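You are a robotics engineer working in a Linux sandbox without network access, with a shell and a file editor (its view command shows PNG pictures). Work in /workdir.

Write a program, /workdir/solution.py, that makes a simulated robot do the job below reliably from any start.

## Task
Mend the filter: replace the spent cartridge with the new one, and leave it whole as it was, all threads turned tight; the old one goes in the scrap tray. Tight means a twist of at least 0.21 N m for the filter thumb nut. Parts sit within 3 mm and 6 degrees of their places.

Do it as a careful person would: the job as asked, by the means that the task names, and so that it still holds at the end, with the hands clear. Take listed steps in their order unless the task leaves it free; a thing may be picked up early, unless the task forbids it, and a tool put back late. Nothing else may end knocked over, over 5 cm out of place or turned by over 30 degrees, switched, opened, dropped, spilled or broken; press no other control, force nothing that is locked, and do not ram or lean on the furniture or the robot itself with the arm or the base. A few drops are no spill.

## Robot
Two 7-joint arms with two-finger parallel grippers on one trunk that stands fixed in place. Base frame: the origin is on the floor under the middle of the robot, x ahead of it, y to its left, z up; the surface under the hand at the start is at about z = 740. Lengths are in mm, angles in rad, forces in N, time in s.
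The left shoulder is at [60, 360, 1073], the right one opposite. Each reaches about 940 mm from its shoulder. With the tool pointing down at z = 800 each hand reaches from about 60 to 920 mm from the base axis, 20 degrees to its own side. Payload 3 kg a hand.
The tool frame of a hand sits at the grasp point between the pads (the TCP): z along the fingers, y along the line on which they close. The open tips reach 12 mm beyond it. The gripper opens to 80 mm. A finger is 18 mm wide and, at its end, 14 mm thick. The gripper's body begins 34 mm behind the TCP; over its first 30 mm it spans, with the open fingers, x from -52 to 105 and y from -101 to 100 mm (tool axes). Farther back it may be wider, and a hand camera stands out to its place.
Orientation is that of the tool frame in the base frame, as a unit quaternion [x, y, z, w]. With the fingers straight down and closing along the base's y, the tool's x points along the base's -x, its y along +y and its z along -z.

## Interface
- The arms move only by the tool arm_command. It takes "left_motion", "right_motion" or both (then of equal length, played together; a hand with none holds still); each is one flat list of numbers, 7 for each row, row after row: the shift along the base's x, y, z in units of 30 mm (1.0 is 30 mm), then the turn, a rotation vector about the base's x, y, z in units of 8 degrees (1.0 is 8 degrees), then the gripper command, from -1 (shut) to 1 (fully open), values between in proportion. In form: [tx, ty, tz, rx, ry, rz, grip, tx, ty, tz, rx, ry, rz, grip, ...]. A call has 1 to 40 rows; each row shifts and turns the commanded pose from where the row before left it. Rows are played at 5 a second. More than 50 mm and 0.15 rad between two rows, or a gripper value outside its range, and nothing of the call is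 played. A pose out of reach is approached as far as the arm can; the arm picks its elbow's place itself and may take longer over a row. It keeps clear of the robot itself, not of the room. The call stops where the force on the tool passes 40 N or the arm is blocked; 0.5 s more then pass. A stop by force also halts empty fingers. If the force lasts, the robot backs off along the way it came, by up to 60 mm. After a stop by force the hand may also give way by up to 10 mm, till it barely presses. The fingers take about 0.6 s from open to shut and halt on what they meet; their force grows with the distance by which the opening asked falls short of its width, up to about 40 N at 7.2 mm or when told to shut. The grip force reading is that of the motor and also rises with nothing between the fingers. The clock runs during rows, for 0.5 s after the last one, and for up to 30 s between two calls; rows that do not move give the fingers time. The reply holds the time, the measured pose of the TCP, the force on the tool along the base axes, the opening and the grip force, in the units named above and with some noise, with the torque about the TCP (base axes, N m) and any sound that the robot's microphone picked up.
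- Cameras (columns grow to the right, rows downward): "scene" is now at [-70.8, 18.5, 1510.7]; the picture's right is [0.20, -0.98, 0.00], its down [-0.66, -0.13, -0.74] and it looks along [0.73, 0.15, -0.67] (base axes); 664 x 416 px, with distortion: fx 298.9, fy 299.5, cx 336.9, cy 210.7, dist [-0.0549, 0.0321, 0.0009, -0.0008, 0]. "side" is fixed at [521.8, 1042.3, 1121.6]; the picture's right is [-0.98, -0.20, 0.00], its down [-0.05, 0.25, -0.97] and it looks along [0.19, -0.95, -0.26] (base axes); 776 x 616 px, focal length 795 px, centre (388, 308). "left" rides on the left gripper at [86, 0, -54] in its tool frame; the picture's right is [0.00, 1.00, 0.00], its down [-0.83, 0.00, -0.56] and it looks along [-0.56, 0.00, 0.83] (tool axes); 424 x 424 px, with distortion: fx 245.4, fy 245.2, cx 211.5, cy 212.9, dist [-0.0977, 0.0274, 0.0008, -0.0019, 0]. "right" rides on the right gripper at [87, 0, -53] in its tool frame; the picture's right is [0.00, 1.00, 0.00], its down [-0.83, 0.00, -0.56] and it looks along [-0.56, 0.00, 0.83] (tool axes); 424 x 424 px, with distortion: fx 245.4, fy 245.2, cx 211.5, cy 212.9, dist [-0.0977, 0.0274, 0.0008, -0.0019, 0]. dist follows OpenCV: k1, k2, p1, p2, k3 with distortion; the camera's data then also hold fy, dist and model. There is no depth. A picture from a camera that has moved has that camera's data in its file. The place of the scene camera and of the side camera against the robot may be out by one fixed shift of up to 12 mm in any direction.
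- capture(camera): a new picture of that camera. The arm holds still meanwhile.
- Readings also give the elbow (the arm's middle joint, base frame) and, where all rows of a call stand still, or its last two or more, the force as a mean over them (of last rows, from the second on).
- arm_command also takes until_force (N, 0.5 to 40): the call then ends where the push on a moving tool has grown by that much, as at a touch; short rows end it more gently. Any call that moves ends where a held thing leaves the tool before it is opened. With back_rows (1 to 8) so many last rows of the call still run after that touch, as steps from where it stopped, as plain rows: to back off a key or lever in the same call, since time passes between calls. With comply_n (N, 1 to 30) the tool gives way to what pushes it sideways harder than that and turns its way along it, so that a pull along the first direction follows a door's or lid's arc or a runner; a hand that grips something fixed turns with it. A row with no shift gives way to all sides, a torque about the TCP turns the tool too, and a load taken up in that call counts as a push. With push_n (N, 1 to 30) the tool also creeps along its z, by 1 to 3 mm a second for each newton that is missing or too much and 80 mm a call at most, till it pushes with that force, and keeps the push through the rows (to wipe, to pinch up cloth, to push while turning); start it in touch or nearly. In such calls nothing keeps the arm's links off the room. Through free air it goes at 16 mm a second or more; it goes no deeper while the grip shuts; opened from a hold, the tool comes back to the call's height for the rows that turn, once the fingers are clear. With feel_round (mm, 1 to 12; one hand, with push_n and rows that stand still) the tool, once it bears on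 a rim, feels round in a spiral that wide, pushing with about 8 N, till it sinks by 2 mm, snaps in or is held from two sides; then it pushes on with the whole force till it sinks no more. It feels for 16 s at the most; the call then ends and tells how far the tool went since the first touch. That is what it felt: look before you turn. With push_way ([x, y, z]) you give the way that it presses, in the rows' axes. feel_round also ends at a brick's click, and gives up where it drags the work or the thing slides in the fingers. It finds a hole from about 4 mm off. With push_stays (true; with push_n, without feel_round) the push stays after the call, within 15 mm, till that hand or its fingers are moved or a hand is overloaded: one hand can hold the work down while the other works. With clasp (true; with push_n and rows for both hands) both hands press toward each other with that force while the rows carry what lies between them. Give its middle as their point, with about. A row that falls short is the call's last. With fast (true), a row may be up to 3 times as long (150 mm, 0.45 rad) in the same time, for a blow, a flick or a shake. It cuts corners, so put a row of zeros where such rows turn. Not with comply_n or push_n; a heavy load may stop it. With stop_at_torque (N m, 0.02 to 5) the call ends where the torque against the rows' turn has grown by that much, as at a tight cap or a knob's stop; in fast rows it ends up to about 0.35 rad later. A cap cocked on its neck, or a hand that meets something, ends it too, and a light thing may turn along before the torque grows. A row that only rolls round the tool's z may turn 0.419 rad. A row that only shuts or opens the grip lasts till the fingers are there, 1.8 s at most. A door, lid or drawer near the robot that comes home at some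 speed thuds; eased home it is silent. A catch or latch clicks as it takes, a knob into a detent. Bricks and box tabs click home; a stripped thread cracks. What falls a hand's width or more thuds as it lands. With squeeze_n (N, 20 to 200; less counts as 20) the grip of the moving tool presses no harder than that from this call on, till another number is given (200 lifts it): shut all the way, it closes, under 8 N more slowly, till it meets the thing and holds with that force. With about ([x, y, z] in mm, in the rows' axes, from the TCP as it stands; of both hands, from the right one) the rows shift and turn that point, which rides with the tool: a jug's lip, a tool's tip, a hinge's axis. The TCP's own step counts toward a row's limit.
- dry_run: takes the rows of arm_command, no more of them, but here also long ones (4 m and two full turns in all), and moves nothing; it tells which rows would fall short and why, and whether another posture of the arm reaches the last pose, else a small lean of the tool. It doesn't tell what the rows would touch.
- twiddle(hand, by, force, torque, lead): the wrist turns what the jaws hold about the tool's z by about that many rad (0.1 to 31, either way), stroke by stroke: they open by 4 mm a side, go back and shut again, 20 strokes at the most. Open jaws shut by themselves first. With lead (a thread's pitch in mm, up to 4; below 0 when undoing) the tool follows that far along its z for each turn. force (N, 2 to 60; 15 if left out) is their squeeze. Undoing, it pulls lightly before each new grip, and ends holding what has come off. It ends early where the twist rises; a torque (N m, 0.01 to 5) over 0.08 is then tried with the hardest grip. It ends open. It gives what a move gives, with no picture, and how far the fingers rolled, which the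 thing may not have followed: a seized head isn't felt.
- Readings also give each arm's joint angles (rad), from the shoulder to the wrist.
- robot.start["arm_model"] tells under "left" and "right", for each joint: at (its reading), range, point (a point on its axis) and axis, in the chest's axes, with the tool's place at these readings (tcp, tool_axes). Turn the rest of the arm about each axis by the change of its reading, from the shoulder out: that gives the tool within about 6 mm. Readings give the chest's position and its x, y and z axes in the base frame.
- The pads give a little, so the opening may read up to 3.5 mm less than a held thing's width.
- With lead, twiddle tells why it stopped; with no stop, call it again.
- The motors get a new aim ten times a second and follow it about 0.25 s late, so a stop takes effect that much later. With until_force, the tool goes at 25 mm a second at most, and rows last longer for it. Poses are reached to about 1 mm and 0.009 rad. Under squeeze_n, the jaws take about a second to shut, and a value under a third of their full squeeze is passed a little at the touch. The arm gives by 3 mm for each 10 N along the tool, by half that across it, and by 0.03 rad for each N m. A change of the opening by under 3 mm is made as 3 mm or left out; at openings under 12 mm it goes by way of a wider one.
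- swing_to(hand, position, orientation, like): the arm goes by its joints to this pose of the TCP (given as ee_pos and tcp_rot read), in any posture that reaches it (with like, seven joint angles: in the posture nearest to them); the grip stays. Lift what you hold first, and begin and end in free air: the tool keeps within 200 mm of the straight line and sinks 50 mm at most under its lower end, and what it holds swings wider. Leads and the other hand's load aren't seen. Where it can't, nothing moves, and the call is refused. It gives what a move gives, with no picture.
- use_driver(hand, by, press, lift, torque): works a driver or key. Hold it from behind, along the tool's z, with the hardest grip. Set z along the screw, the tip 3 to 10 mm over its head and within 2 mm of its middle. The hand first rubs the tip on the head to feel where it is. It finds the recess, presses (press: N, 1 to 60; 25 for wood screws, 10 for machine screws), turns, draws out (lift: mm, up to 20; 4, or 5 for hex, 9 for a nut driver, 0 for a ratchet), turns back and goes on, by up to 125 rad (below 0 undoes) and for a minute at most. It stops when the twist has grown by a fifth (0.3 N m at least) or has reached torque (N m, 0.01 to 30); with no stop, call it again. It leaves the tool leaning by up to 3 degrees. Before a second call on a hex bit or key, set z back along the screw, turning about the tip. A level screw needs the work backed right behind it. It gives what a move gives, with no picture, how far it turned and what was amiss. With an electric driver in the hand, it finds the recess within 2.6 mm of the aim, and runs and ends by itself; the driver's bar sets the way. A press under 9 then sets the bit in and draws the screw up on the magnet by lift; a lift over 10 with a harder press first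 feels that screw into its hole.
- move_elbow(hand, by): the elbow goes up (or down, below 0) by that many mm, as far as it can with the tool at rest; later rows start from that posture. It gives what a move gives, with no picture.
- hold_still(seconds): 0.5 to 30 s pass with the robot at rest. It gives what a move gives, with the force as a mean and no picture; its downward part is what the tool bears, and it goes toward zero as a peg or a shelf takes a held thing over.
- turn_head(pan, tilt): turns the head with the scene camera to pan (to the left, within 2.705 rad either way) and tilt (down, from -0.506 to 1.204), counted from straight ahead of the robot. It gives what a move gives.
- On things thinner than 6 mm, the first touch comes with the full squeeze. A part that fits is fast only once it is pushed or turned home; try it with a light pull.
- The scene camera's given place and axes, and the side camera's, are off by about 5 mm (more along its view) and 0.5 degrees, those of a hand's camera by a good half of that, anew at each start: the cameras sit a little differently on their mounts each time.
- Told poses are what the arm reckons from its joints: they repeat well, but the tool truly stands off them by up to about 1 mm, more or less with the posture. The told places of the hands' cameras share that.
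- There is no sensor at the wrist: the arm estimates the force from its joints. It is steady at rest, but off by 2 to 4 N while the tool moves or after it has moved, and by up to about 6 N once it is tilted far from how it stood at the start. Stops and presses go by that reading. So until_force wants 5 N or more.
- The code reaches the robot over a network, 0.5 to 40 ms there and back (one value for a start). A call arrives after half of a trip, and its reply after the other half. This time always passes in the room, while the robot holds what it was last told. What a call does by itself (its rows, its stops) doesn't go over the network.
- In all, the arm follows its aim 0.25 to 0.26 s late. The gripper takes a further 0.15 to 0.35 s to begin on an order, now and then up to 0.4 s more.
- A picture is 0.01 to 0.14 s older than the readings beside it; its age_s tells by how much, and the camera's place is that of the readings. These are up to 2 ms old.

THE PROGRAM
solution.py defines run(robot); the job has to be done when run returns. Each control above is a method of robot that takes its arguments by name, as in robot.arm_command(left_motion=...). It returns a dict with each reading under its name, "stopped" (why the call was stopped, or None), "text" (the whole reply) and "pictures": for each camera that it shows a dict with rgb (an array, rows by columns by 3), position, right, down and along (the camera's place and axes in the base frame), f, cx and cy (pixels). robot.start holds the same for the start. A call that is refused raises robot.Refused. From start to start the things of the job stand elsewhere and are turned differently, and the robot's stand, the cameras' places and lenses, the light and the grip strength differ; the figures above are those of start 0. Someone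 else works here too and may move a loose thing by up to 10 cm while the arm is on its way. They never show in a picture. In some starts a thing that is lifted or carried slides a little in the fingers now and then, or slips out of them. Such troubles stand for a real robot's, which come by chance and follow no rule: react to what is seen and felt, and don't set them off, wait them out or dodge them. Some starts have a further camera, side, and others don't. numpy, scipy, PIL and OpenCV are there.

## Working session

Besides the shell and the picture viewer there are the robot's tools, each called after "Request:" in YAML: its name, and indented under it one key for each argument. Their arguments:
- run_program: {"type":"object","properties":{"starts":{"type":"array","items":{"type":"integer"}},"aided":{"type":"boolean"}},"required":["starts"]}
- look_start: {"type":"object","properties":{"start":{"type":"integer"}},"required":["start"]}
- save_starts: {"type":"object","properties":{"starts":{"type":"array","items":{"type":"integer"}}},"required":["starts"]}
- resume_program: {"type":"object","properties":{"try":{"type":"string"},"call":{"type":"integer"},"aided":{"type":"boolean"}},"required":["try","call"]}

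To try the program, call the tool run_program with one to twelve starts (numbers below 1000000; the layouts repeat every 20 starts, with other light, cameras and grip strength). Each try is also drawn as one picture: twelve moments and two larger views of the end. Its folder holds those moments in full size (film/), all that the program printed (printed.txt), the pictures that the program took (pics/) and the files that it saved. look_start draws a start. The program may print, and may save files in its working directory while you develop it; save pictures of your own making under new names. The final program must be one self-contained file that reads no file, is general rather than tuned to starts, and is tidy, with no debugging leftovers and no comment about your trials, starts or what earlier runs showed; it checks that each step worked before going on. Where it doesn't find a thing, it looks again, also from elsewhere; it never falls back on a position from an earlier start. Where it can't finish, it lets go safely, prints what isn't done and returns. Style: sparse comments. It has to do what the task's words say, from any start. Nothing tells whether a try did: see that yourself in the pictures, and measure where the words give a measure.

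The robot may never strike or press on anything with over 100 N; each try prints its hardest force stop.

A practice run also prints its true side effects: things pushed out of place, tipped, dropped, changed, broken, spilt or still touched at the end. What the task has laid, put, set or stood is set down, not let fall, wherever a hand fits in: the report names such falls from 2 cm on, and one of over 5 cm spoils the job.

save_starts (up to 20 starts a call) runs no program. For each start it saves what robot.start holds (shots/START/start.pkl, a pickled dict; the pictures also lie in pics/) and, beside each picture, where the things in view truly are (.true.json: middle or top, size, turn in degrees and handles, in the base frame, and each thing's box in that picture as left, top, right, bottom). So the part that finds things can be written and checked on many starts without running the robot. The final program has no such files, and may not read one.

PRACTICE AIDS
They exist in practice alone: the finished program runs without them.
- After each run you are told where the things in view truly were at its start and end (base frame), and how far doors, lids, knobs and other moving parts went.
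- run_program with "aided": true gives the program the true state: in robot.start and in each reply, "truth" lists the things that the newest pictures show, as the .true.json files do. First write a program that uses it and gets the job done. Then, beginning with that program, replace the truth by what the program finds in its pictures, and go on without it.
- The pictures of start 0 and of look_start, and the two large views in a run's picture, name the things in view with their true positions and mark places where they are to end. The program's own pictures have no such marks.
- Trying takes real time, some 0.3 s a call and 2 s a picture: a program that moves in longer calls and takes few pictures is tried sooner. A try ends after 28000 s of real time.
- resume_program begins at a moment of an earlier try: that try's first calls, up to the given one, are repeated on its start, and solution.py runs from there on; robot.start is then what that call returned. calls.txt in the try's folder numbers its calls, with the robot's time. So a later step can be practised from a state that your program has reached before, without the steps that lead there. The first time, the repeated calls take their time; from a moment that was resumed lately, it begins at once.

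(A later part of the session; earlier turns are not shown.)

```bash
        """The ways to write this yaw that the last joint can turn to."""
        return [y for y in (yaw - 360, yaw, yaw + 360) if -198 < self.sign * (y - self.bearing(point)) < 110]

    def spans(self, point, angles, spare=0):
        along = orientation(*angles).apply(UP)
        flange = point[:3] - 207 * along - self.shoulder
        return np.hypot(np.linalg.norm(np.cross(flange, along)) - 88, flange @ along) < 710 - spare

    def points(self, at, angles, opening=None, loaded=True):
        points = hand_points(self.opening if opening is None else opening)
        if loaded and self.part:
            points = np.r_[points, self.part.points(self.hold)]
        return orientation(*angles).apply(points) + at

    def rows(self, path, step, degrees=8):
        rows, at, turn = [], self.at, self.turn
        for point, angles in path:
            shift, spin = point - at, (orientation(*angles) * turn.inv()).as_rotvec(degrees=True)
            n = int(np.ceil(max(np.linalg.norm(shift) / step, np.linalg.norm(spin) / degrees, 1)))
            rows += [[*shift / 30 / n, *spin / 8 / n]] * n
            at, turn = point, orientation(*angles)
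        return rows

    def motion(self, rows):
        return {f'{self.side}_motion': [float(x) for row in rows for x in (*row, self.opening / 40 - 1)]}

    def reaches(self, path):
        """Whether the arm can go through these poses one after the other."""
        if not all(self.spans(*pose) for pose in path):
            return False
        steps = []
        for (a, turn_a), (b, turn_b) in zip([(self.at, self.angles), *path], path):
            n = int(np.max(np.abs(np.subtract(turn_b, turn_a))) // 35) + 1
            steps += zip(np.linspace(a, b, n + 1)[1:], np.linspace(turn_a, turn_b, n + 1)[1:])
        try:
            return 'every row is in reach' in self.robot.dry_run(**self.motion(self.rows(steps, 2000, 90)))['text']
        except self.robot.Refused:
            return False

    def send(self, rows, **options):
        """Plays rows; True if a touch or a feel ended them."""
        for first in range(0, len(rows), 40):
            self.reply = self.robot.arm_command(**self.motion(rows[first:first + 40]), **options)
            stopped = self.reply['stopped']
            if self.part and (self.reading('gripper_width') < 8 or 'left the tool' in (stopped or '')):
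                self.adopt(self.reply)
                raise Setback(f'the {self.part.name} slipped out')
            if stopped:
                self.adopt(self.reply)
                if 'feel_round' in options or 'as was asked' in stopped:
                    return True
                raise Setback(stopped)
        return False

    def follow(self, path, step=30, **options):
        """Goes through (point, angles) poses; True if a touch ended it."""
        goal, angles = path[-1]
        far = np.linalg.norm(goal - self.at) > 3
        if self.send(self.rows(path, step), **options):
            return True
        self.adopt(self.reply)
        slack = (self.turn * orientation(*angles).inv()).as_rotvec()
        if np.linalg.norm(self.at - goal) > 4 or np.linalg.norm(slack) > 0.05:
            raise Setback(f'the {self.side} arm fell short')
        self.at = goal + 0.5 * far * (self.at - goal)
        self.turn = Rot.from_rotvec(0.5 * far * slack) * orientation(*angles)
        self.angles = np.array(angles, float)
        return False

    def lift(self, by, step=15):
        self.follow([(self.at + by * UP, self.angles)], step)

    def lower(self, goal, step):
        """Goes down to the goal or to a touch, which it tries twice; returns how far it stayed above the goal."""
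        touched = np.inf
        while self.follow([(goal, self.angles)], step, until_force=7):
            above = self.at[2] - goal[2]
            if above < 1 or touched - above < 1.5:
                return above
            touched = above
            self.lift(2.5)
            step = min(step, 1.5)
        return 0.0

    def jaws(self, opening, squeeze=40):
        if opening:
            self.part = self.hold = None
        self.opening = opening
        self.send([[0] * 6], squeeze_n=squeeze)
        return self.reading('gripper_width')

    def grasp(self, part):
        """Notes that the shut fingers hold this part."""
        self.part = part
        self.hold = turned(self.turn.inv(), part.pose - np.r_[self.at, 0, 0, 0]) * [1, 0, 1, 1, 0, 1]
        self.hold[3:] = unit(self.hold[3:])

    def twiddle(self, **options):
        self.adopt(self.robot.twiddle(hand=self.side, **options))
        self.opening = float(self.reading('gripper_width'))
        return self.reply['stopped']

    def look(self):
        pic = self.robot.capture(camera=self.side)['pictures'][self.side]
        return View(pic, np.zeros(6) if self.mount is None else self.mount, self.reading('gripper_width'))
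EOF
cat > src/job.py <<'EOF'


# ---------------------------------------------------------------- the job

Grasp = namedtuple('Grasp', 'cost at angles width axis')


def release_tilt(part, tilt):
    """The tool's tilt for letting go of a part that is upright at `tilt`, and how far the part then leans."""
    tall = part.height > 50
    chosen = np.clip(tilt, -50, 48 if tall else 22)
    if tall and abs(tilt - chosen) > 6:
        chosen = tilt - 90 * np.sign(tilt)
        return chosen, 90 if -50 <= chosen <= 22 else np.inf
    return chosen, abs(tilt - chosen)


class Job:
    def __init__(self, robot):
        self.robot = robot
        self.bench = Bench()
        self.arms = [Arm(robot, 'left'), Arm(robot, 'right')]
        self.arm = self.arms[0]

    # ------------------------------------------------------------ getting about

    def travel(self, goal, angles, speed=None):
        """Takes the tool to the goal, or as near over it as is clear. A load goes low and slowly."""
        arm = self.arm
        n = int(max(apart(goal, arm.at) / 20, np.max(np.abs(angles - arm.angles)) / 7)) + 2
        points, turns = np.linspace(arm.at, goal, n), np.linspace(arm.angles, angles, n)
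        need = np.array([p[2] + self.bench.rise(arm.points(p, a), 13, 19) for p, a in zip(points, turns)])
        if need.max() > 1200:
            raise Setback('no clear way')
        need[1:], need[:-1] = np.maximum(need[1:], need[:-1]), np.maximum(need[:-1], need[1:])
        need = np.maximum(need, min(arm.at[2], goal[2]) if arm.part else points[:, 2])
        need[[0, -1]] = np.maximum(need[[0, -1]], points[[0, -1], 2])
        steps = np.arange(n)
        points[:, 2] = np.max(need - 25 * abs(steps[:, None] - steps), 1)
        if points[0, 2] > arm.at[2] + 1:
            arm.lift(points[0, 2] - arm.at[2], 15 if arm.part else 25)
        arm.follow(list(zip(points, turns))[1:], 33)

    def retire(self):
        self.travel(np.array([330.0, 340.0 * self.arm.sign, 1150.0]), np.zeros(2))

    def use(self, arm, precisely=True):
        if arm is not self.arm:
            self.retire()
            self.arm = arm
        if precisely and arm.mount is None:
            self.calibrate()

    def peer(self, point, distance, slant, yaw=0.0):
        """A picture in which the point lies at that distance, `slant` degrees off the tool's axis."""
        arm = self.arm
        sight = Arm.CAMERA + distance * np.array([-np.sin(np.radians(slant)), 0, np.cos(np.radians(slant))])
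        for angles in [(yaw, 0)] + [(arm.bearing(point), tilt) for tilt in (10, 20, 30, 40, 50)]:
            at = point[:3] - orientation(*angles).apply(sight)
            if arm.spans(at, angles, 8):
                break
        else:
            raise Setback(f'the {arm.side} hand can\'t get a look')
        arm.opening = 80.0
        self.travel(at, np.array(angles))
        return arm.look()

    def overview(self):
        return self.peer(self.bench.place(-90, 0), 470, 26)

    def scene(self):
        return View(self.robot.capture(camera='scene')['pictures']['scene'])

    # ------------------------------------------------------------ finding things

    def first_looks(self):
        yield self.scene()
        for self.arm in self.arms:
            yield self.peer(np.array([600.0, 120.0 * self.arm.sign, TABLE]), 500, 30)
            self.retire()
        for pan in (0.0, 0.5, -0.5):
            self.robot.turn_head(pan=pan, tilt=0.8)
            yield self.scene()

    def survey(self):
        bench = self.bench
        for self.arm in self.arms:
            self.retire()
        for view in self.first_looks():
            guess = best(bench.search(bench.head, view))
            if guess.score < POSSIBLE:
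                continue
            self.use(min(self.arms, key=lambda arm: apart(arm.shoulder, guess.pose)), False)
            for shift in ([-90, 0, 0], [-110, 60, 0], [-110, -60, 0]):
                view = self.peer(guess.pose[:3] + shift, 490, 26)
                head = best(bench.search(bench.head, view, guess.pose))
                board = best(bench.search(bench.board, view, guess.pose))
                tray = best(bench.search(bench.tray, view))
                if min(head.score, board.score, tray.score) > LIKELY:
                    bench.put_head(head.pose)
                    bench.board.pose, bench.tray.pose = board.pose, tray.pose
                    new = best(bench.search(bench.new, view))
                    bench.new.pose = new.pose if new.score > LIKELY else None
                    self.use(min(self.arms, key=self.stretch))
                    return
        raise Stuck('the filter, its board or the scrap tray was not found')

    def stretch(self, arm):
        """How far the arm would have to reach to do the whole job; a tilted tool reaches farther."""
        things = ((self.bench.head, 0), (self.bench.tray, 80), (self.bench.new, 60))
        return max(apart(arm.shoulder, thing.pose) - gain for thing, gain in things if thing.pose is not None)

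    def calibrate(self):
        """Finds how the hand's camera sits on its mount, from pictures of the filter from several sides."""
        arm, bench = self.arm, self.bench
        for _ in range(3):
            views = []
            for yaw, distance in ((0, 200), (65, 200), (65, 135), (0, 135), (-75, 135), (-75, 200)):
                slant = np.degrees(np.arcsin(Arm.CAMERA[0] / distance))
                yaw += 0.3 * arm.bearing(bench.head.pose)
                views.append(self.peer(np.r_[bench.head.pose[:2], 890], distance, slant, yaw))
                if len(views) == 1:
                    bench.track(bench.head, views[0], 2)
            tops = [part for part in bench.stack[-1:] if part is bench.nut]

            def model(x):
                for view in views:
                    view.remount(x[:6])
                edges = outline(bench.head.shape, views, x[6:12])
                for part in tops:
                    edges += outline(part.shape, views, np.r_[x[6:8], part.pose[2] + x[12], UP])
                return edges
            x = settle(model, np.r_[np.zeros(6), bench.head.pose, 0], [3, 3, 3, .01, .01, .01, 5, 5, 0, .1, .1, 0, .3],
                       (12, 10, 8, 6, 4, 3, 2.5, 2.5))
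            model(x)
            if min(agreement(bench.head.shape, view, x[6:12])[0] for view in views) > POSSIBLE:
                arm.mount = x[:6]
                bench.put_head(np.r_[x[6:9], unit(x[9:12])])
                return
            bench.refresh(self.overview())
        raise Stuck('the filter can\'t be seen well enough')

    def examine(self, part, guess):
        """Two close looks at a part that lies loose; sets its pose if they agree."""
        bench = self.bench
        for _ in range(3):
            views = [self.peer(guess, 150 + part.height, 16)]
            matches = bench.search(part, views[0], guess)
            if best(matches).score < POSSIBLE:
                return False
            moved, guess = apart(matches[0].pose, guess), matches[0].pose
            if moved > 45:
                continue
            part.pose = guess
            views.append(self.peer(guess, 115 + 0.8 * part.height, 36))
            views = [bench.unexplained(view, part) for view in views]
            matches = [m for m in matches if apart(m.pose, guess) < 30] + bench.search(part, views[1], guess, 30)
            match = self.weigh(part, views, matches)
            if match.score > LIKELY and min(agreement(part.shape, view, match.pose)[0] for view in views) > POSSIBLE:
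                part.pose = match.pose
                return True
            part.pose = None
        return False

    def weigh(self, part, views, matches):
        """Of several readings of a part, the one that all views bear out best; it may lean on something."""
        resting = []
        for _, pose in matches:
            score, fitted = refine(part, views, pose, np.add(part.spread(pose), [0, 0, 0.7, 0, 0, 0]))
            fitted[2] = pose[2]
            resting.append(Match(score - 0.05 * (part is self.bench.bowl and pose[5] < -0.9), fitted))
        resting.sort(key=lambda m: -m.score)
        free = best(refine(part, views, m.pose, [10, 10, 10, .4, .4, .4], (12, 10, 8, 6, 4, 3, 2.5)) for m in resting[:4])
        return free if free.score > resting[0].score + 0.07 else resting[0]

    def veiled(self, view):
        """Whether the plate's yellow is dulled, as it is behind the bowl."""
        head, blue = self.bench.head.pose, view.shade(colour(blue=1), 1.2)
        near = azimuth(view.eye - head[:3])
        disc = np.r_[head[:2], self.bench.plate.seat - 3] + 17 * heading(near + np.arange(-80, 81, 10))
        base = [np.r_[head[:2], BASE] + 55 * way for way in heading(near + np.arange(-60, 61, 10))]
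        return np.median(blue[view.where(np.array(base))]) - np.median(blue[view.where(disc)]) < 0.8

    def examine_rod(self, part):
        """Looks at the filter from three sides; sets the part's pose if it is on the rod."""
        arm, bench = self.arm, self.bench
        views = []
        for yaw, distance, slant in ((-55, 200, 25), (55, 200, 25), (0, 145, 36)):
            views.append(self.peer(np.r_[bench.head.pose[:2], 890], distance, slant, yaw))
            if len(views) == 1 and not bench.track(bench.head, views[0], 2):
                bench.refresh(self.overview())
                raise Setback('the filter is not where it was')
            if len(views) == 2:
                poses = bench.seated(part) + np.arange(0, ROD_TOP + part.height / 2 - part.seat, 2)[:, None] * np.eye(6)[2]
                part.pose = poses[np.argmax(sum(agreement(part.shape, view, poses, 2) for view in views))]
        head = refine(bench.head, views, bench.head.pose, bench.head.spread(bench.head.pose))
        if head.score < POSSIBLE:
            raise Setback('the filter is not where it was')
        bench.put_head(head.pose)
        if part is bench.bowl:
            match = self.bowl_on_rod(views)
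        else:
            match = refine(part, views, part.pose, [0.7, 0.7, 5, 0.03, 0.03, 0])
        part.pose = match.pose if match.score > POSSIBLE else None
        return part.pose is not None

    def bowl_on_rod(self, views):
        """The bowl is either down over the rod or perched on its tip."""
        bench, bowl = self.bench, self.bench.bowl
        if sum(self.veiled(view) for view in views) < 2:
            return best([])
        down = Match(np.mean([agreement(bowl.shape, v, bench.seated(bowl))[0] for v in views]), bench.seated(bowl))
        tip = np.r_[bench.head.pose[:2], ROD_TOP]
        poses = [np.r_[tip - 43 * unit(UP + slope * way) + shift * way, unit(UP + slope * way)]
                 for way in heading(np.arange(0, 360, 30)) for slope in (0.07, 0.14, 0.21) for shift in (0, 5, 10, 15)]
        scores = sum(agreement(bowl.shape, view, poses, 3) for view in views)
        perched = refine(bowl, views, poses[np.argmax(scores)], [3, 3, 1, 0.05, 0.05, 0])
        return Match(1.0, perched.pose if perched.score > down.score + 0.05 else down.pose)

    def lookouts(self):
        """Pictures that between them cover the table."""
        yield self.overview()
        for back, left in ((-260, 0), (-260, 280), (-260, -280), (60, -250), (60, 250), (-100, 450), (-100, -450), (250, -300)):
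            point = self.bench.place(back, left)
            if apart(self.arm.shoulder, point) > 850:
                self.use(min(self.arms, key=lambda arm: apart(arm.shoulder, point)), False)
            yield self.peer(point, 380, 22)

    def locate(self, part, goal):
        """Finds a part afresh, with the hand that is then to move it toward the goal."""
        bench = self.bench
        if part in bench.stack:
            self.use(self.arm_for(bench.seated(part), part.tilt))
            if self.examine_rod(part):
                return
            bench.stack.remove(part)
        for count, view in enumerate(self.lookouts()):
            bench.refresh(view)
            guesses = [] if part.pose is None else [part.pose]
            part.pose = None
            for score, pose in bench.search(part, view):
                if score > POSSIBLE and all(apart(pose, other) > 40 for other in guesses):
                    guesses.append(pose)
            for guess in guesses[:2]:
                self.use(self.arm_for(guess, part.tilt, goal))
                if self.examine(part, guess):
                    return
            if count == 0:
                self.use(self.arm_for(bench.seated(part), 0))
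                if self.examine_rod(part):
                    bench.stack.append(part)
                    return
        raise Setback(f'the {part.name} was not found')

    def arm_for(self, point, tilt, goal=None):
        """The arm in use, unless only the other one gets to the point, or on from there to the goal."""
        def gets_to(arm, target):
            return target is None or arm.spans(target[:3] + 20 * UP, (arm.bearing(target), tilt * 0.6), 5)
        return max(self.arms, key=lambda arm: (gets_to(arm, point), gets_to(arm, goal), arm is self.arm))

    # ------------------------------------------------------------ taking

    def yaw_cost(self, point, yaw, tilt):
        return abs(yaw - self.arm.bearing(point) * abs(tilt) / 70) / 6

    def grasps(self, part):
        """Ways to take a part where it lies, those first from which it can best be stood up."""
        arm, found = self.arm, []
        for axis in (part.pose[3:], -part.pose[3:])[:1 + part.two_ended]:
            lean = lean_of(np.r_[part.pose[:3], axis])
            level = lean < 12 or lean > 168
            yaws = np.arange(-180, 180, 15.0) if level else azimuth(axis) + np.array([0, 180])
            for yaw in [y for each in yaws for y in arm.windings(part.pose, each)]:
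                for tilt in (0, 45, -45, 20, -20, -35, -50):
                    upright_at = tilt + np.degrees(np.arctan2(axis @ heading(yaw), axis[2])) * (lean > 12)
                    upright_at = (upright_at + 180) % 360 - 180
                    last_tilt, last_lean = release_tilt(part, upright_at)
                    width, height = part.width, np.interp(abs(upright_at), (0, 45), part.grips)
                    if part.height < 50 and lean > 12:
                        width, height = 2 * part.radius, np.mean(part.profile[part.profile[:, 0] > part.radius - 1, 1])
                    elif abs(upright_at) > 70:
                        height *= -1 if lean > 135 else 0.3
                    cost = 3 * last_lean + abs(last_tilt - part.tilt) + abs(tilt) / 4 + self.yaw_cost(part.pose, yaw, tilt)
                    found.append(Grasp(cost, part.pose[:3] + height * axis, np.array([yaw, tilt], float), width, axis))
        return sorted((g for g in found if np.isfinite(g.cost)), key=lambda g: g.cost)

    def choose_grasp(self, part):
        arm, lean = self.arm, lean_of(part.pose)
        for grasp in self.grasps(part):
            if not arm.spans(grasp.at, grasp.angles):
                continue
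            for opening in (min(grasp.width + 26, 80), grasp.width + 12):
                rise = self.bench.rise(arm.points(grasp.at, grasp.angles, opening), 4, 2, part)
                if rise < (2.5 if lean < 12 and part.height < 50 else 8):
                    at = grasp.at + max(rise, 0) * UP
                    if arm.reaches([(at + 70 * UP, grasp.angles), (at, grasp.angles)]):
                        return grasp._replace(at=at), opening
                    break
        return None, None

    def take(self, part):
        arm, bench = self.arm, self.bench
        if part is bench.nut and part in bench.stack:
            return self.unscrew()
        grasp, opening = self.choose_grasp(part)
        if grasp is None:
            return self.make_room(part)
        arm.opening = opening
        self.travel(grasp.at, grasp.angles)
        if arm.lower(grasp.at, 5) > 3:
            raise Setback(f'the hand met something at the {part.name}')
        if part not in bench.stack:
            seen = refine(part, [arm.look()], part.pose, [5, 5, 0, 0, 0, 0])
            if seen.score < 0.25 or apart(seen.pose, part.pose) > 4:
                raise Setback(f'the {part.name} has moved')
        if abs(arm.jaws(0) - grasp.width + 1) > 4:
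            raise Setback(f'the fingers missed the {part.name}')
        part.pose[3:] = grasp.axis
        self.lifted(part)

    def lifted(self, part):
        self.arm.grasp(part)
        part.pose = None
        if part in self.bench.stack:
            self.bench.stack.remove(part)

    def make_room(self, part):
        """Moves the nearest loose part away if it keeps the hand from this one."""
        near = [p for p in self.bench.loose() if p is not part and apart(p.pose, part.pose) < 140]
        for other in sorted(near, key=lambda p: apart(p.pose, part.pose)):
            if self.examine(other, other.pose) and self.choose_grasp(other)[0] is not None:
                self.take(other)
                self.set_aside()
                break
        raise Setback(f'there was no room to take the {part.name}')

    def grip_nut(self):
        arm, bench = self.arm, self.bench
        at = np.r_[bench.head.pose[:2], bench.nut.pose[2] + bench.nut.grips[0]]
        arm.opening = 48.0
        self.travel(at, np.array([arm.bearing(at) - 30 * arm.sign, 0]))
        if arm.lower(at, 5) > 3:
            raise Setback('the hand met something at the thumb nut')

    def unscrew(self):
        arm, nut = self.arm, self.bench.nut
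        self.grip_nut()
        for force in (30, 30, 30, 40, 50, 60):
            stopped = arm.twiddle(by=-31.0, force=force, lead=-1.25)
            if stopped:
                break
        if 'come off' not in (stopped or '') or abs(arm.jaws(0) - nut.width) > 4:
            raise Setback('the thumb nut did not come off')
        nut.pose = np.r_[arm.at - nut.grips[0] * UP, UP]
        self.lifted(nut)

    # ------------------------------------------------------------ putting down

    def upright_tilt(self):
        return np.degrees(np.arctan2(-self.arm.hold[3], -self.arm.hold[5]))

    def placing(self, spots, level):
        """A pose of the tool that puts the held part down on one of the spots."""
        arm, part = self.arm, self.arm.part
        tilt, lean = release_tilt(part, self.upright_tilt())
        for spot in spots:
            def cost(yaw):
                axis = orientation(yaw, tilt).apply(arm.hold[3:])
                return abs(azimuth(axis)) if lean == 90 else self.yaw_cost(spot, yaw, tilt)
            for yaw in sorted((y for each in np.arange(-180, 180, 15.0) for y in arm.windings(spot, each)), key=cost)[:12]:
                angles = np.array([yaw, tilt])
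                pose = turned(orientation(*angles), arm.hold)
                at = np.r_[spot[:2], level + part.rest(lean_of(pose))] - pose[:3]
                if (self.bench.rise(arm.points(at, angles, part.width + 20, False), 6, 0) < 0.5
                        and arm.reaches([(at + 60 * UP, angles), (at, angles)])):
                    return at, angles
        return None, None

    def set_down(self, at, angles):
        arm, part = self.arm, self.arm.part
        self.travel(at, angles)
        above = arm.lower(at - 8 * UP, 1.5)
        if not 0 < above < 36:
            raise Setback(f'the {part.name} did not come to stand')
        self.let_go()

    def let_go(self):
        arm, part = self.arm, self.arm.part
        part.pose = turned(arm.turn, arm.hold, arm.at)
        arm.jaws(min(arm.reading('gripper_width') + 26, 80))
        arm.lift(max(self.bench.rise(arm.points(arm.at, arm.angles), 20, 15), 15), 10)

    def free_spots(self, part):
        """Bare places on the table before the board that both hands reach, the handiest first."""
        bench = self.bench
        spots = np.array([bench.place(back, left) for back in (-180, -210, -240, -270) for left in range(-330, 331, 15)])
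        room = [(bench.head.pose, 200), (bench.tray.pose, 170)]
        room += [(p.pose, 90 if max(p.height, part.height) < 50 else 155) for p in bench.loose()]
        cost = apart(spots, bench.head.pose) + sum(6 * np.maximum(wanted - apart(spots, at), 0) for at, wanted in room)
        cost += sum(4 * np.maximum(apart(spots, arm.shoulder) - 740, 0) for arm in self.arms)
        if part.height < 50 and bench.bowl in bench.stack:
            cost += 6 * np.maximum(155 - apart(spots, spots[cost.argmin()]), 0)
        return spots[np.argsort(cost)][:40:4]

    def set_aside(self):
        at, angles = self.placing(self.free_spots(self.arm.part), TABLE)
        if at is None:
            raise Stuck(f'there is no place for the {self.arm.part.name}')
        self.set_down(at, angles)

    def scrap(self):
        arm, bench = self.arm, self.bench
        for _ in range(3):
            aim = bench.tray.pose[:3].copy()
            at, angles = self.placing([aim, aim + 15 * unit(arm.at - aim)], TRAY_FLOOR)
            if at is None:
                break
            self.travel(at - 110 * heading(angles[0]) + 70 * UP, angles)
            bench.track(bench.tray, arm.look(), 8)
            if apart(bench.tray.pose, aim) < 1:
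                return self.set_down(at, angles)
        self.set_aside()

    # ------------------------------------------------------------ building up

    def check_hold(self, view):
        """Measures how the part sits in the fingers now; it may have slid."""
        arm, part = self.arm, self.arm.part
        at, turn = arm.reading('ee_pos'), Rot.from_quat(arm.reading('tcp_rot'))
        slides = turned(turn, arm.hold, at) - np.arange(-3, 32)[:, None] * np.eye(6)[2]
        hold = turned(turn.inv(), slides[np.argmax(agreement(part.shape, view, slides, 2))] - np.r_[at, 0, 0, 0])
        down = turn.inv().apply(-UP)
        ahead = np.cross(down, [0, 1, 0])

        def moved(x):
            return hold + np.r_[x[0] * down + x[1] * ahead, x[2] * ahead]
        x = settle(lambda x: outline(part.shape, [view], turned(turn, moved(x), at)), np.zeros(3), [3, 0.3, 0.005])
        if agreement(part.shape, view, turned(turn, moved(x), at))[0] > 0.25:
            arm.hold = moved(x)

    def over_rod(self, angles, foot):
        """Where the TCP is when the held part's foot is on the rod's axis at that height."""
        pose = turned(orientation(*angles), self.arm.hold)
        return np.r_[self.bench.head.pose[:2], foot + self.arm.part.height / 2] - pose[:3]

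    def fit(self):
        """Threads the held part onto the rod."""
        arm, bench, part = self.arm, self.bench, self.arm.part
        seat = part.seat - part.height / 2 + 8 * (part is bench.nut)
        for yaw in sorted(np.arange(-90, 91, 15.0), key=lambda y: self.yaw_cost(bench.head.pose, y, part.tilt)):
            angles = np.array([yaw, part.tilt], float)
            low, high = self.over_rod(angles, seat), self.over_rod(angles, ROD_TOP + 20)
            if (bench.rise(arm.points(low, angles, part.width + 20, False), 2, 0) < 3
                    and arm.reaches([(high, angles), (low, angles)])):
                break
        else:
            self.set_aside()
            raise Setback(f'the {arm.side} hand can\'t bring the {part.name} to the rod')
        self.travel(high - 3.4 * part.tilt * heading(yaw), angles)
        view = arm.look()
        self.check_hold(view)
        bench.track(bench.head, view, 1.5)
        self.travel(self.over_rod(angles, ROD_TOP + 20), angles)
        if part.tilt:
            self.check_hold(arm.look())
        arm.follow([(self.over_rod(angles, ROD_TOP + 6), angles)], 10)
        goal = self.over_rod(angles, seat - 6)
        for attempt in range(4):
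            above = arm.lower(goal, 2.5)
            if above < 9:
                break
            self.check_hold(arm.look())
            goal[2] = self.over_rod(angles, seat - 6)[2]
            if arm.at[2] - goal[2] < 9 or attempt == 3:
                above = arm.at[2] - goal[2]
                break
            arm.send([[0] * 6] * 3, push_n=10, feel_round=5, push_way=[0, 0, -1])
            arm.adopt(arm.reply)
            arm.lift(1)
            goal[:2] = arm.at[:2]
        threaded = seat - 6 + above < ROD_TOP - 6 and (part is not bench.bowl or above < 15)
        if not above or not threaded:
            raise Setback(f'the {part.name} did not go onto the rod')
        bench.stack.append(part)
        self.let_go()

    def twist(self, degrees):
        """Rolls the tool clockwise and returns the torque that it then feels."""
        arm = self.arm
        arm.send([[0, 0, 0, 0, 0, -degrees / 8], [0] * 6, [0] * 6])
        return arm.reading('torque')[2]

    def tighten(self):
        arm, bench, nut = self.arm, self.bench, self.bench.nut
        self.grip_nut()
        for _ in range(5):
            stopped = arm.twiddle(by=31.0, force=30, lead=1.25, torque=0.33)
            if stopped:
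                break
        arm.jaws(50)
        if not self.examine_rod(nut) or abs(nut.pose[2] - nut.seat) > 2:
            raise Setback('the thumb nut did not screw home')
        nut.pose = bench.seated(nut)
        for _ in range(3):
            self.grip_nut()
            idle = np.mean([self.twist(3) for _ in range(6)])
            arm.jaws(0, 200)
            felt = []
            while len(felt) < 18 and (len(felt) < 5 or np.mean(felt[-5:]) < 0.32):
                felt.append(self.twist(3) - idle)
            arm.adopt(arm.reply)
            arm.jaws(50)
            arm.adopt(arm.reply)
            if np.mean(felt[-5:]) >= 0.32 or np.mean(felt[-12:]) > 0.25:
                return
        raise Setback('the thumb nut is not tight')

    # ------------------------------------------------------------ the steps

    def recover(self):
        """Gets the hand empty and clear after a setback."""
        arm, part = self.arm, self.arm.part
        if part and arm.reading('gripper_width') > 8 and 'left the tool' not in (arm.reply['stopped'] or ''):
            return self.set_aside()
        arm.jaws(80 if part else min(max(arm.opening, arm.reading('gripper_width') + 16), 80))
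        arm.lift(max(min(990 - arm.at[2], 150), 0), 15)
        if part and apart(arm.at, self.bench.head.pose) < 50:
            self.bench.stack.append(part)

    def persist(self, step, *parts):
        """Repeats a step until it reports that it is done."""
        trouble = None
        for _ in range(12):
            try:
                if trouble:
                    self.recover()
                trouble = None
                if step(*parts):
                    return
            except Setback as setback:
                trouble = setback
                print('Setback:', setback)
        raise Stuck(trouble or 'it does not stay in place')

    def take_off(self, part):
        bench = self.bench
        self.locate(part, None)
        if part not in bench.stack and lean_of(part.pose) < 5 and apart(part.pose, bench.head.pose) > 150:
            return True
        self.take(part)
        upright = abs(self.upright_tilt() - part.tilt) < 3
        self.set_aside()
        return upright

    def throw_out(self, part):
        self.locate(part, self.bench.tray.pose)
        if part not in self.bench.stack and self.bench.in_tray(part):
            return True
        self.take(part)
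        self.scrap()

    def put_on(self, part):
        bench = self.bench
        self.locate(part, bench.seated(part))
        if part in bench.stack and part.pose[2] - part.seat < (12 if part is bench.nut else 3):
            return True
        ready = part not in bench.stack and lean_of(part.pose) < 4
        self.take(part)
        if ready and abs(self.upright_tilt() - part.tilt) < 3:
            self.fit()
        else:
            self.set_aside()

    def screw_on(self, part):
        if self.put_on(part):
            self.tighten()
            return True

    def steps(self):
        b = self.bench
        return [('take off the thumb nut', self.take_off, b.nut), ('take off the bowl', self.take_off, b.bowl),
                ('take off the pressure plate', self.take_off, b.plate),
                ('put the spent cartridge in the scrap tray', self.throw_out, b.spent),
                ('fit the new cartridge', self.put_on, b.new), ('fit the pressure plate', self.put_on, b.plate),
                ('fit the bowl', self.put_on, b.bowl), ('screw the thumb nut tight', self.screw_on, b.nut)]

    def finish(self):
        """Leaves the hand empty and out of the way."""
        for _ in range(2):
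            try:
                if self.arm.part or self.arm.opening < 20:
                    self.recover()
                return self.retire()
            except (Setback, Stuck, self.robot.Refused) as error:
                print('While clearing the hand:', error)


def run(robot):
    job = Job(robot)
    todo = job.steps()
    try:
        job.survey()
        while todo:
            job.persist(*todo[0][1:])
            todo.pop(0)
        print('The filter has its new cartridge and is tight; the spent one is in the scrap tray.')
    except (Setback, Stuck, robot.Refused) as error:
        print(f'Stopped, because {error}. Not done:', '; '.join(name for name, _, _ in todo))
    job.finish()
EOF
cat > src/dev.py <<'EOF'


# ================================================================ development harness
import pickle, sys, traceback, time, random
np.set_printoptions(precision=1, suppress=True, linewidth=200)
_T, _LOG, _J = {}, [], {}
_NM = {'thumb nut': 'filter thumb nut', 'bowl': 'filter bowl', 'board': 'filter parts board'}
def _truth(th): return _T.get(_NM.get(th.name, th.name))
def _err(th, pose=None):
    pose = th.pose if pose is None else pose
    if pose is None: return f'{th.name}: none'
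    t = _truth(th); s = f'{th.name} {pose[:3]} lean {lean_of(pose):.0f} az {azimuth(pose[3:]):.0f}'
    return s + (f" err {pose[:3] - t['centre']} true tilt {t['tilt']}" if t else '')
def _clock():
    j = _J['job']; return max(a.reply['clock'] for a in j.arms)
def _say(*a): print(f'[{_clock():6.0f}]', *a)
class _Robot:
    def __init__(s, r): s._r = r; s.Refused = r.Refused; s.start = r.start; s.drop = None
    def __getattr__(s, n):
        f = getattr(s._r, n)
        def g(**k):
            if n == 'arm_command' and s.drop is not None and _J['job'].arm.part:
                arm = _J['job'].arm; key = arm.side + '_motion'; rows = np.reshape(k[key], (-1, 7))
                d = np.cumsum(np.linalg.norm(rows[:, :3], axis=1) * 30)
                if d[-1] > s.drop and 'until_force' not in k:
                    i = int(np.searchsorted(d, s.drop)); rows = rows[:i + 3].copy(); w = (arm.reading('gripper_width') + 12) / 40 - 1
                    rows[max(i - 1, 0):, 6] = min(w, 1); s.drop = None
                    r = f(**{key: rows.ravel().tolist()}); r['stopped'] = 'the held thing left the tool'; _say('INJECTED drop of', arm.part.name, r[arm.side + '_ee_pos'])
                    return r
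                s.drop -= d[-1]
            r = f(**k)
            for t in r.get('truth', []): _T[t['name']] = t
            if n == 'capture':
                fr = sys._getframe(1); tags = []
                while fr and len(tags) < 6:
                    if fr.f_code.co_name not in ('look', 'peer', 'w', 'persist', 'run', '_run'): tags.append(fr.f_code.co_name + (':' + fr.f_locals['part'].name if getattr(fr.f_locals.get('part'), 'name', None) else ''))
                    fr = fr.f_back
                j = _J['job']; b = j.bench
                _LOG.append(dict(tag=' '.join(tags[:2]), pic=r['pictures'][k['camera']], truth=r.get('truth'), all=dict(_T), w=float(j.arm.reading('gripper_width')), hand=k['camera'], mount=j.arm.mount,
                                 p=j.arm.reading('ee_pos'), q=j.arm.reading('tcp_rot'), hold=j.arm.hold, clock=_clock(), stack=[p.name for p in b.stack],
                                 poses={t.name: None if t.pose is None else t.pose.copy() for t in (b.board, b.head, b.tray, *b.parts)}))
            elif n == 'dry_run':
                if 'every row' not in r['text']: _say('  dry:', r['text'][:110].replace('\n', ' '))
            elif (r.get('stopped') and 'as was asked' not in r['stopped']) or 'heard' in r.get('text', ''):
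                h = _J['job'].arm.side; _say('  stop:', n, r['stopped'], r[h + '_ee_pos'], r[h + '_ft_force'], [l for l in r['text'].split('\n') if 'heard' in l])
            return r
        return g
def _wrap(cls, name, show):
    f = getattr(cls, name)
    def w(self, *a, **k):
        r = f(self, *a, **k); m = show(self, r, *a)
        if m: _say(name, m)
        return r
    setattr(cls, name, w)
_wrap(Job, 'calibrate', lambda j, r: f'{j.arm.side} {j.arm.mount[:3]} {np.degrees(j.arm.mount[3:]).round(2).tolist()} {_err(j.bench.head)}')
_wrap(Job, 'examine', lambda j, r, p, g: f'#{len(_LOG)} {r} {_err(p)}')
_wrap(Job, 'weigh', lambda j, r, p, v, m: f'  {r.score:.2f} lean {lean_of(r.pose):.0f}')
_wrap(Job, 'examine_rod', lambda j, r, p: f'#{len(_LOG)} {r} {_err(p)} head {j.bench.head.pose[:2]}')
_wrap(Job, 'choose_grasp', lambda j, r, p: f'  {j.arm.side} ' + ('none' if r[0] is None else f'{r[0].at} {r[0].angles} open {r[1]:.0f}'))
_wrap(Job, 'check_hold', lambda j, r, v: f'  {j.arm.hold[:3]} {j.upright_tilt():.1f}' + (f" true {j.arm.turn.inv().apply(_truth(j.arm.part)['centre'] - j.arm.reading('ee_pos'))}" if _T else ''))
_wrap(Job, 'placing', lambda j, r, *a: f'  {r[0]} {r[1]}')
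_wrap(Arm, 'lower', lambda a, r, g, s: f'  above {r:.1f} z {a.at[2]:.1f} F {a.reading("ft_force")}' if r else None)
_wrap(Job, 'twist', lambda j, r, d: _J.setdefault('tw', []).append(round(float(r), 2)))
_wrap(Job, 'tighten', lambda j, r: str(_J.get('tw')))
_lifted = Job.lifted
def _lift(self, part):
    _lifted(self, part); n = _J.setdefault('n', {}); n[part.name] = n.get(part.name, 0) + 1
    self.robot.drop = _J['rng'].uniform(*_DROPS[part.name, n[part.name]]) if (part.name, n[part.name]) in _DROPS else None
Job.lifted = _lift
_DROPS = {}
_run = run
def run(robot):
    init = Job.__init__
    def keep(self, r): init(self, r); _J['job'] = self
    Job.__init__ = keep; _J['rng'] = random.Random(str(robot.start['left_ee_pos']) + str(_DROPS))
    for t in robot.start.get('truth', []): _T[t['name']] = t
    t0 = time.process_time()
    try: _run(_Robot(robot))
    except Exception: print(traceback.format_exc()[-1500:])
    finally:
        pickle.dump(_LOG, open('log.pkl', 'wb')); print('cpu', round(time.process_time() - t0), 'pics', len(_LOG))
EOF
cat > build.sh <<'EOF'
#!/bin/bash
cd /workdir
cat src/core.py src/arm.py src/job.py > final.py
if [ "$1" = final ]; then cp final.py solution.py; else cat final.py src/dev.py $1 > solution.py; fi
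python -c "import solution"
EOF
chmod +x build.sh; ./build.sh; wc -l final.py; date
```

```text
1273 final.py
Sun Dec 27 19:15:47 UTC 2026
```

Request:
run_program:
  starts: [1]
  aided: true

```text
start 1: the program ran to its end; ended at 810 s after 385 calls; force stops 0; side effects: none; picture: runs/010_start1/film.png
truly, at the start (base frame, mm): filter head middle [663.0, 43.0, 828.0], turned -88.0 degrees; new cartridge middle [543.0, -105.0, 786.0], turned -67.0 degrees; pressure plate middle [663.0, 43.0, 874.0], turned -88.0 degrees; filter bowl middle [663.0, 43.0, 840.0], turned -88.0 degrees; filter thumb nut middle [663.0, 43.0, 896.0], turned -88.0 degrees; spent cartridge middle [663.0, 43.0, 828.0], turned -88.0 degrees; scrap top [614.0, 239.0, 753.0], turned -91.0 degrees; scrap tray middle [614.0, 239.0, 764.0], turned -91.0 degrees
truly, at the end (base frame, mm): filter head middle [665.0, 43.0, 828.0], turned -88.0 degrees; new cartridge middle [465.0, -163.0, 777.0], turned -66.0 degrees; pressure plate middle [415.0, 259.0, 748.0], turned -86.0 degrees; filter bowl middle [473.0, 108.0, 789.0], turned -88.0 degrees; filter thumb nut middle [378.0, -25.0, 748.0], turned -31.0 degrees; spent cartridge middle [611.0, 239.0, 790.0], turned -103.0 degrees; scrap top [616.0, 239.0, 753.0], turned -91.0 degrees
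1.4]
[   585] weigh   0.83 lean 0
[   585] examine #55 True new cartridge [ 464.9 -162.9  777.5] lean 0 az 0 err [-0.1  1.1  0.5] true tilt 0
[   585] choose_grasp   left [ 464.9 -162.9  801. ] [-30.  45.] open 68
[   596] check_hold   [16.9 -0.  17. ] 44.9 true [16.8 -0.8 17.2]
[   598] check_hold   [16.9 -0.  17. ] 44.9 true [16.6 -0.2 17.1]
[   603] lower   above 118.1 z 964.6 F [-1.1  2.5  0.2]
[   603] check_hold   [16.9 -0.  17. ] 44.9 true [16.5 -0.1 16.9]
[   622] lower   above 6.2 z 852.7 F [-2.2  3.4  1. ]
[   634] examine_rod #62 True new cartridge [665.7  43.1 836. ] lean 1 az 26 err [-0.3  1.1  8. ] true tilt 0 head [665.4  44. ]
[   634] choose_grasp   left [666.2  43.3 859.5] [-15.  45.] open 68
[   640] placing   [ 464.5 -162.6  801.1] [-30.   45.9]
[   651] lower   above 16.2 z 809.3 F [0.5 2.1 0.4]
[   663] weigh   0.83 lean 0
[   663] examine #65 True new cartridge [ 464.1 -161.   777.5] lean 0 az 0 err [0.1 1.  0.5] true tilt 0
[   663] choose_grasp   left [ 464.1 -161.   801. ] [-30.  45.] open 68
[   674] check_hold   [16.5 -0.  16.5] 45.0 true [16.4 -0.4 17.1]
[   677] check_hold   [16.5 -0.  16.5] 45.0 true [16.2 -0.9 16.7]
[   684] lower   above 119.2 z 965.0 F [-1.3  1.3  0.4]
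[   684] check_hold   [16.5 -0.  16.5] 45.0 true [16.3 -0.2 16.2]
[   699] lower   above 6.6 z 852.4 F [0.6 2.3 2.1]
[   710] examine_rod #72 True new cartridge [665.5  43.7 838.1] lean 1 az -12 err [-0.5  1.7 10.1] true tilt 0 head [665.1  43.6]
[   710] choose_grasp   left [666.1  43.6 861.6] [-15.  45.] open 68
[   716] placing   [ 464.1 -162.4  801.4] [-30.   46.4]
[   727] lower   above 18.3 z 811.7 F [0.4 2.  0.7]
[   739] weigh   0.84 lean 0
[   739] examine #75 True new cartridge [ 465.7 -162.4  777.5] lean 0 az 0 err [0.7 1.6 0.5] true tilt 0
[   739] choose_grasp   left [ 465.7 -162.4  801. ] [-30.  45.] open 68
[   750] check_hold   [16.6  0.  16.7] 45.0 true [16.6 -0.1 16.9]
[   752] check_hold   [16.5  0.  16.9] 45.0 true [16.9 -0.5 16.4]
[   771] lower   above 5.5 z 851.6 F [-1.8  2.2  0.7]
[   784] examine_rod #81 True new cartridge [666.2  43.4 837.2] lean 1 az 28 err [0.2 0.4 9.2] true tilt 0 head [665.7  43.6]
[   784] choose_grasp   left [666.7  43.7 860.7] [-15.  45.] open 68
[   791] placing   [ 464.2 -162.4  800.7] [-30.   45.9]
[   801] lower   above 17.1 z 809.8 F [-0.1  0.6  0.3]
Stopped, because it does not stay in place. Not done: fit the new cartridge; fit the pressure plate; fit the bowl; screw the thumb nut tight
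cpu 25 pics 81
```

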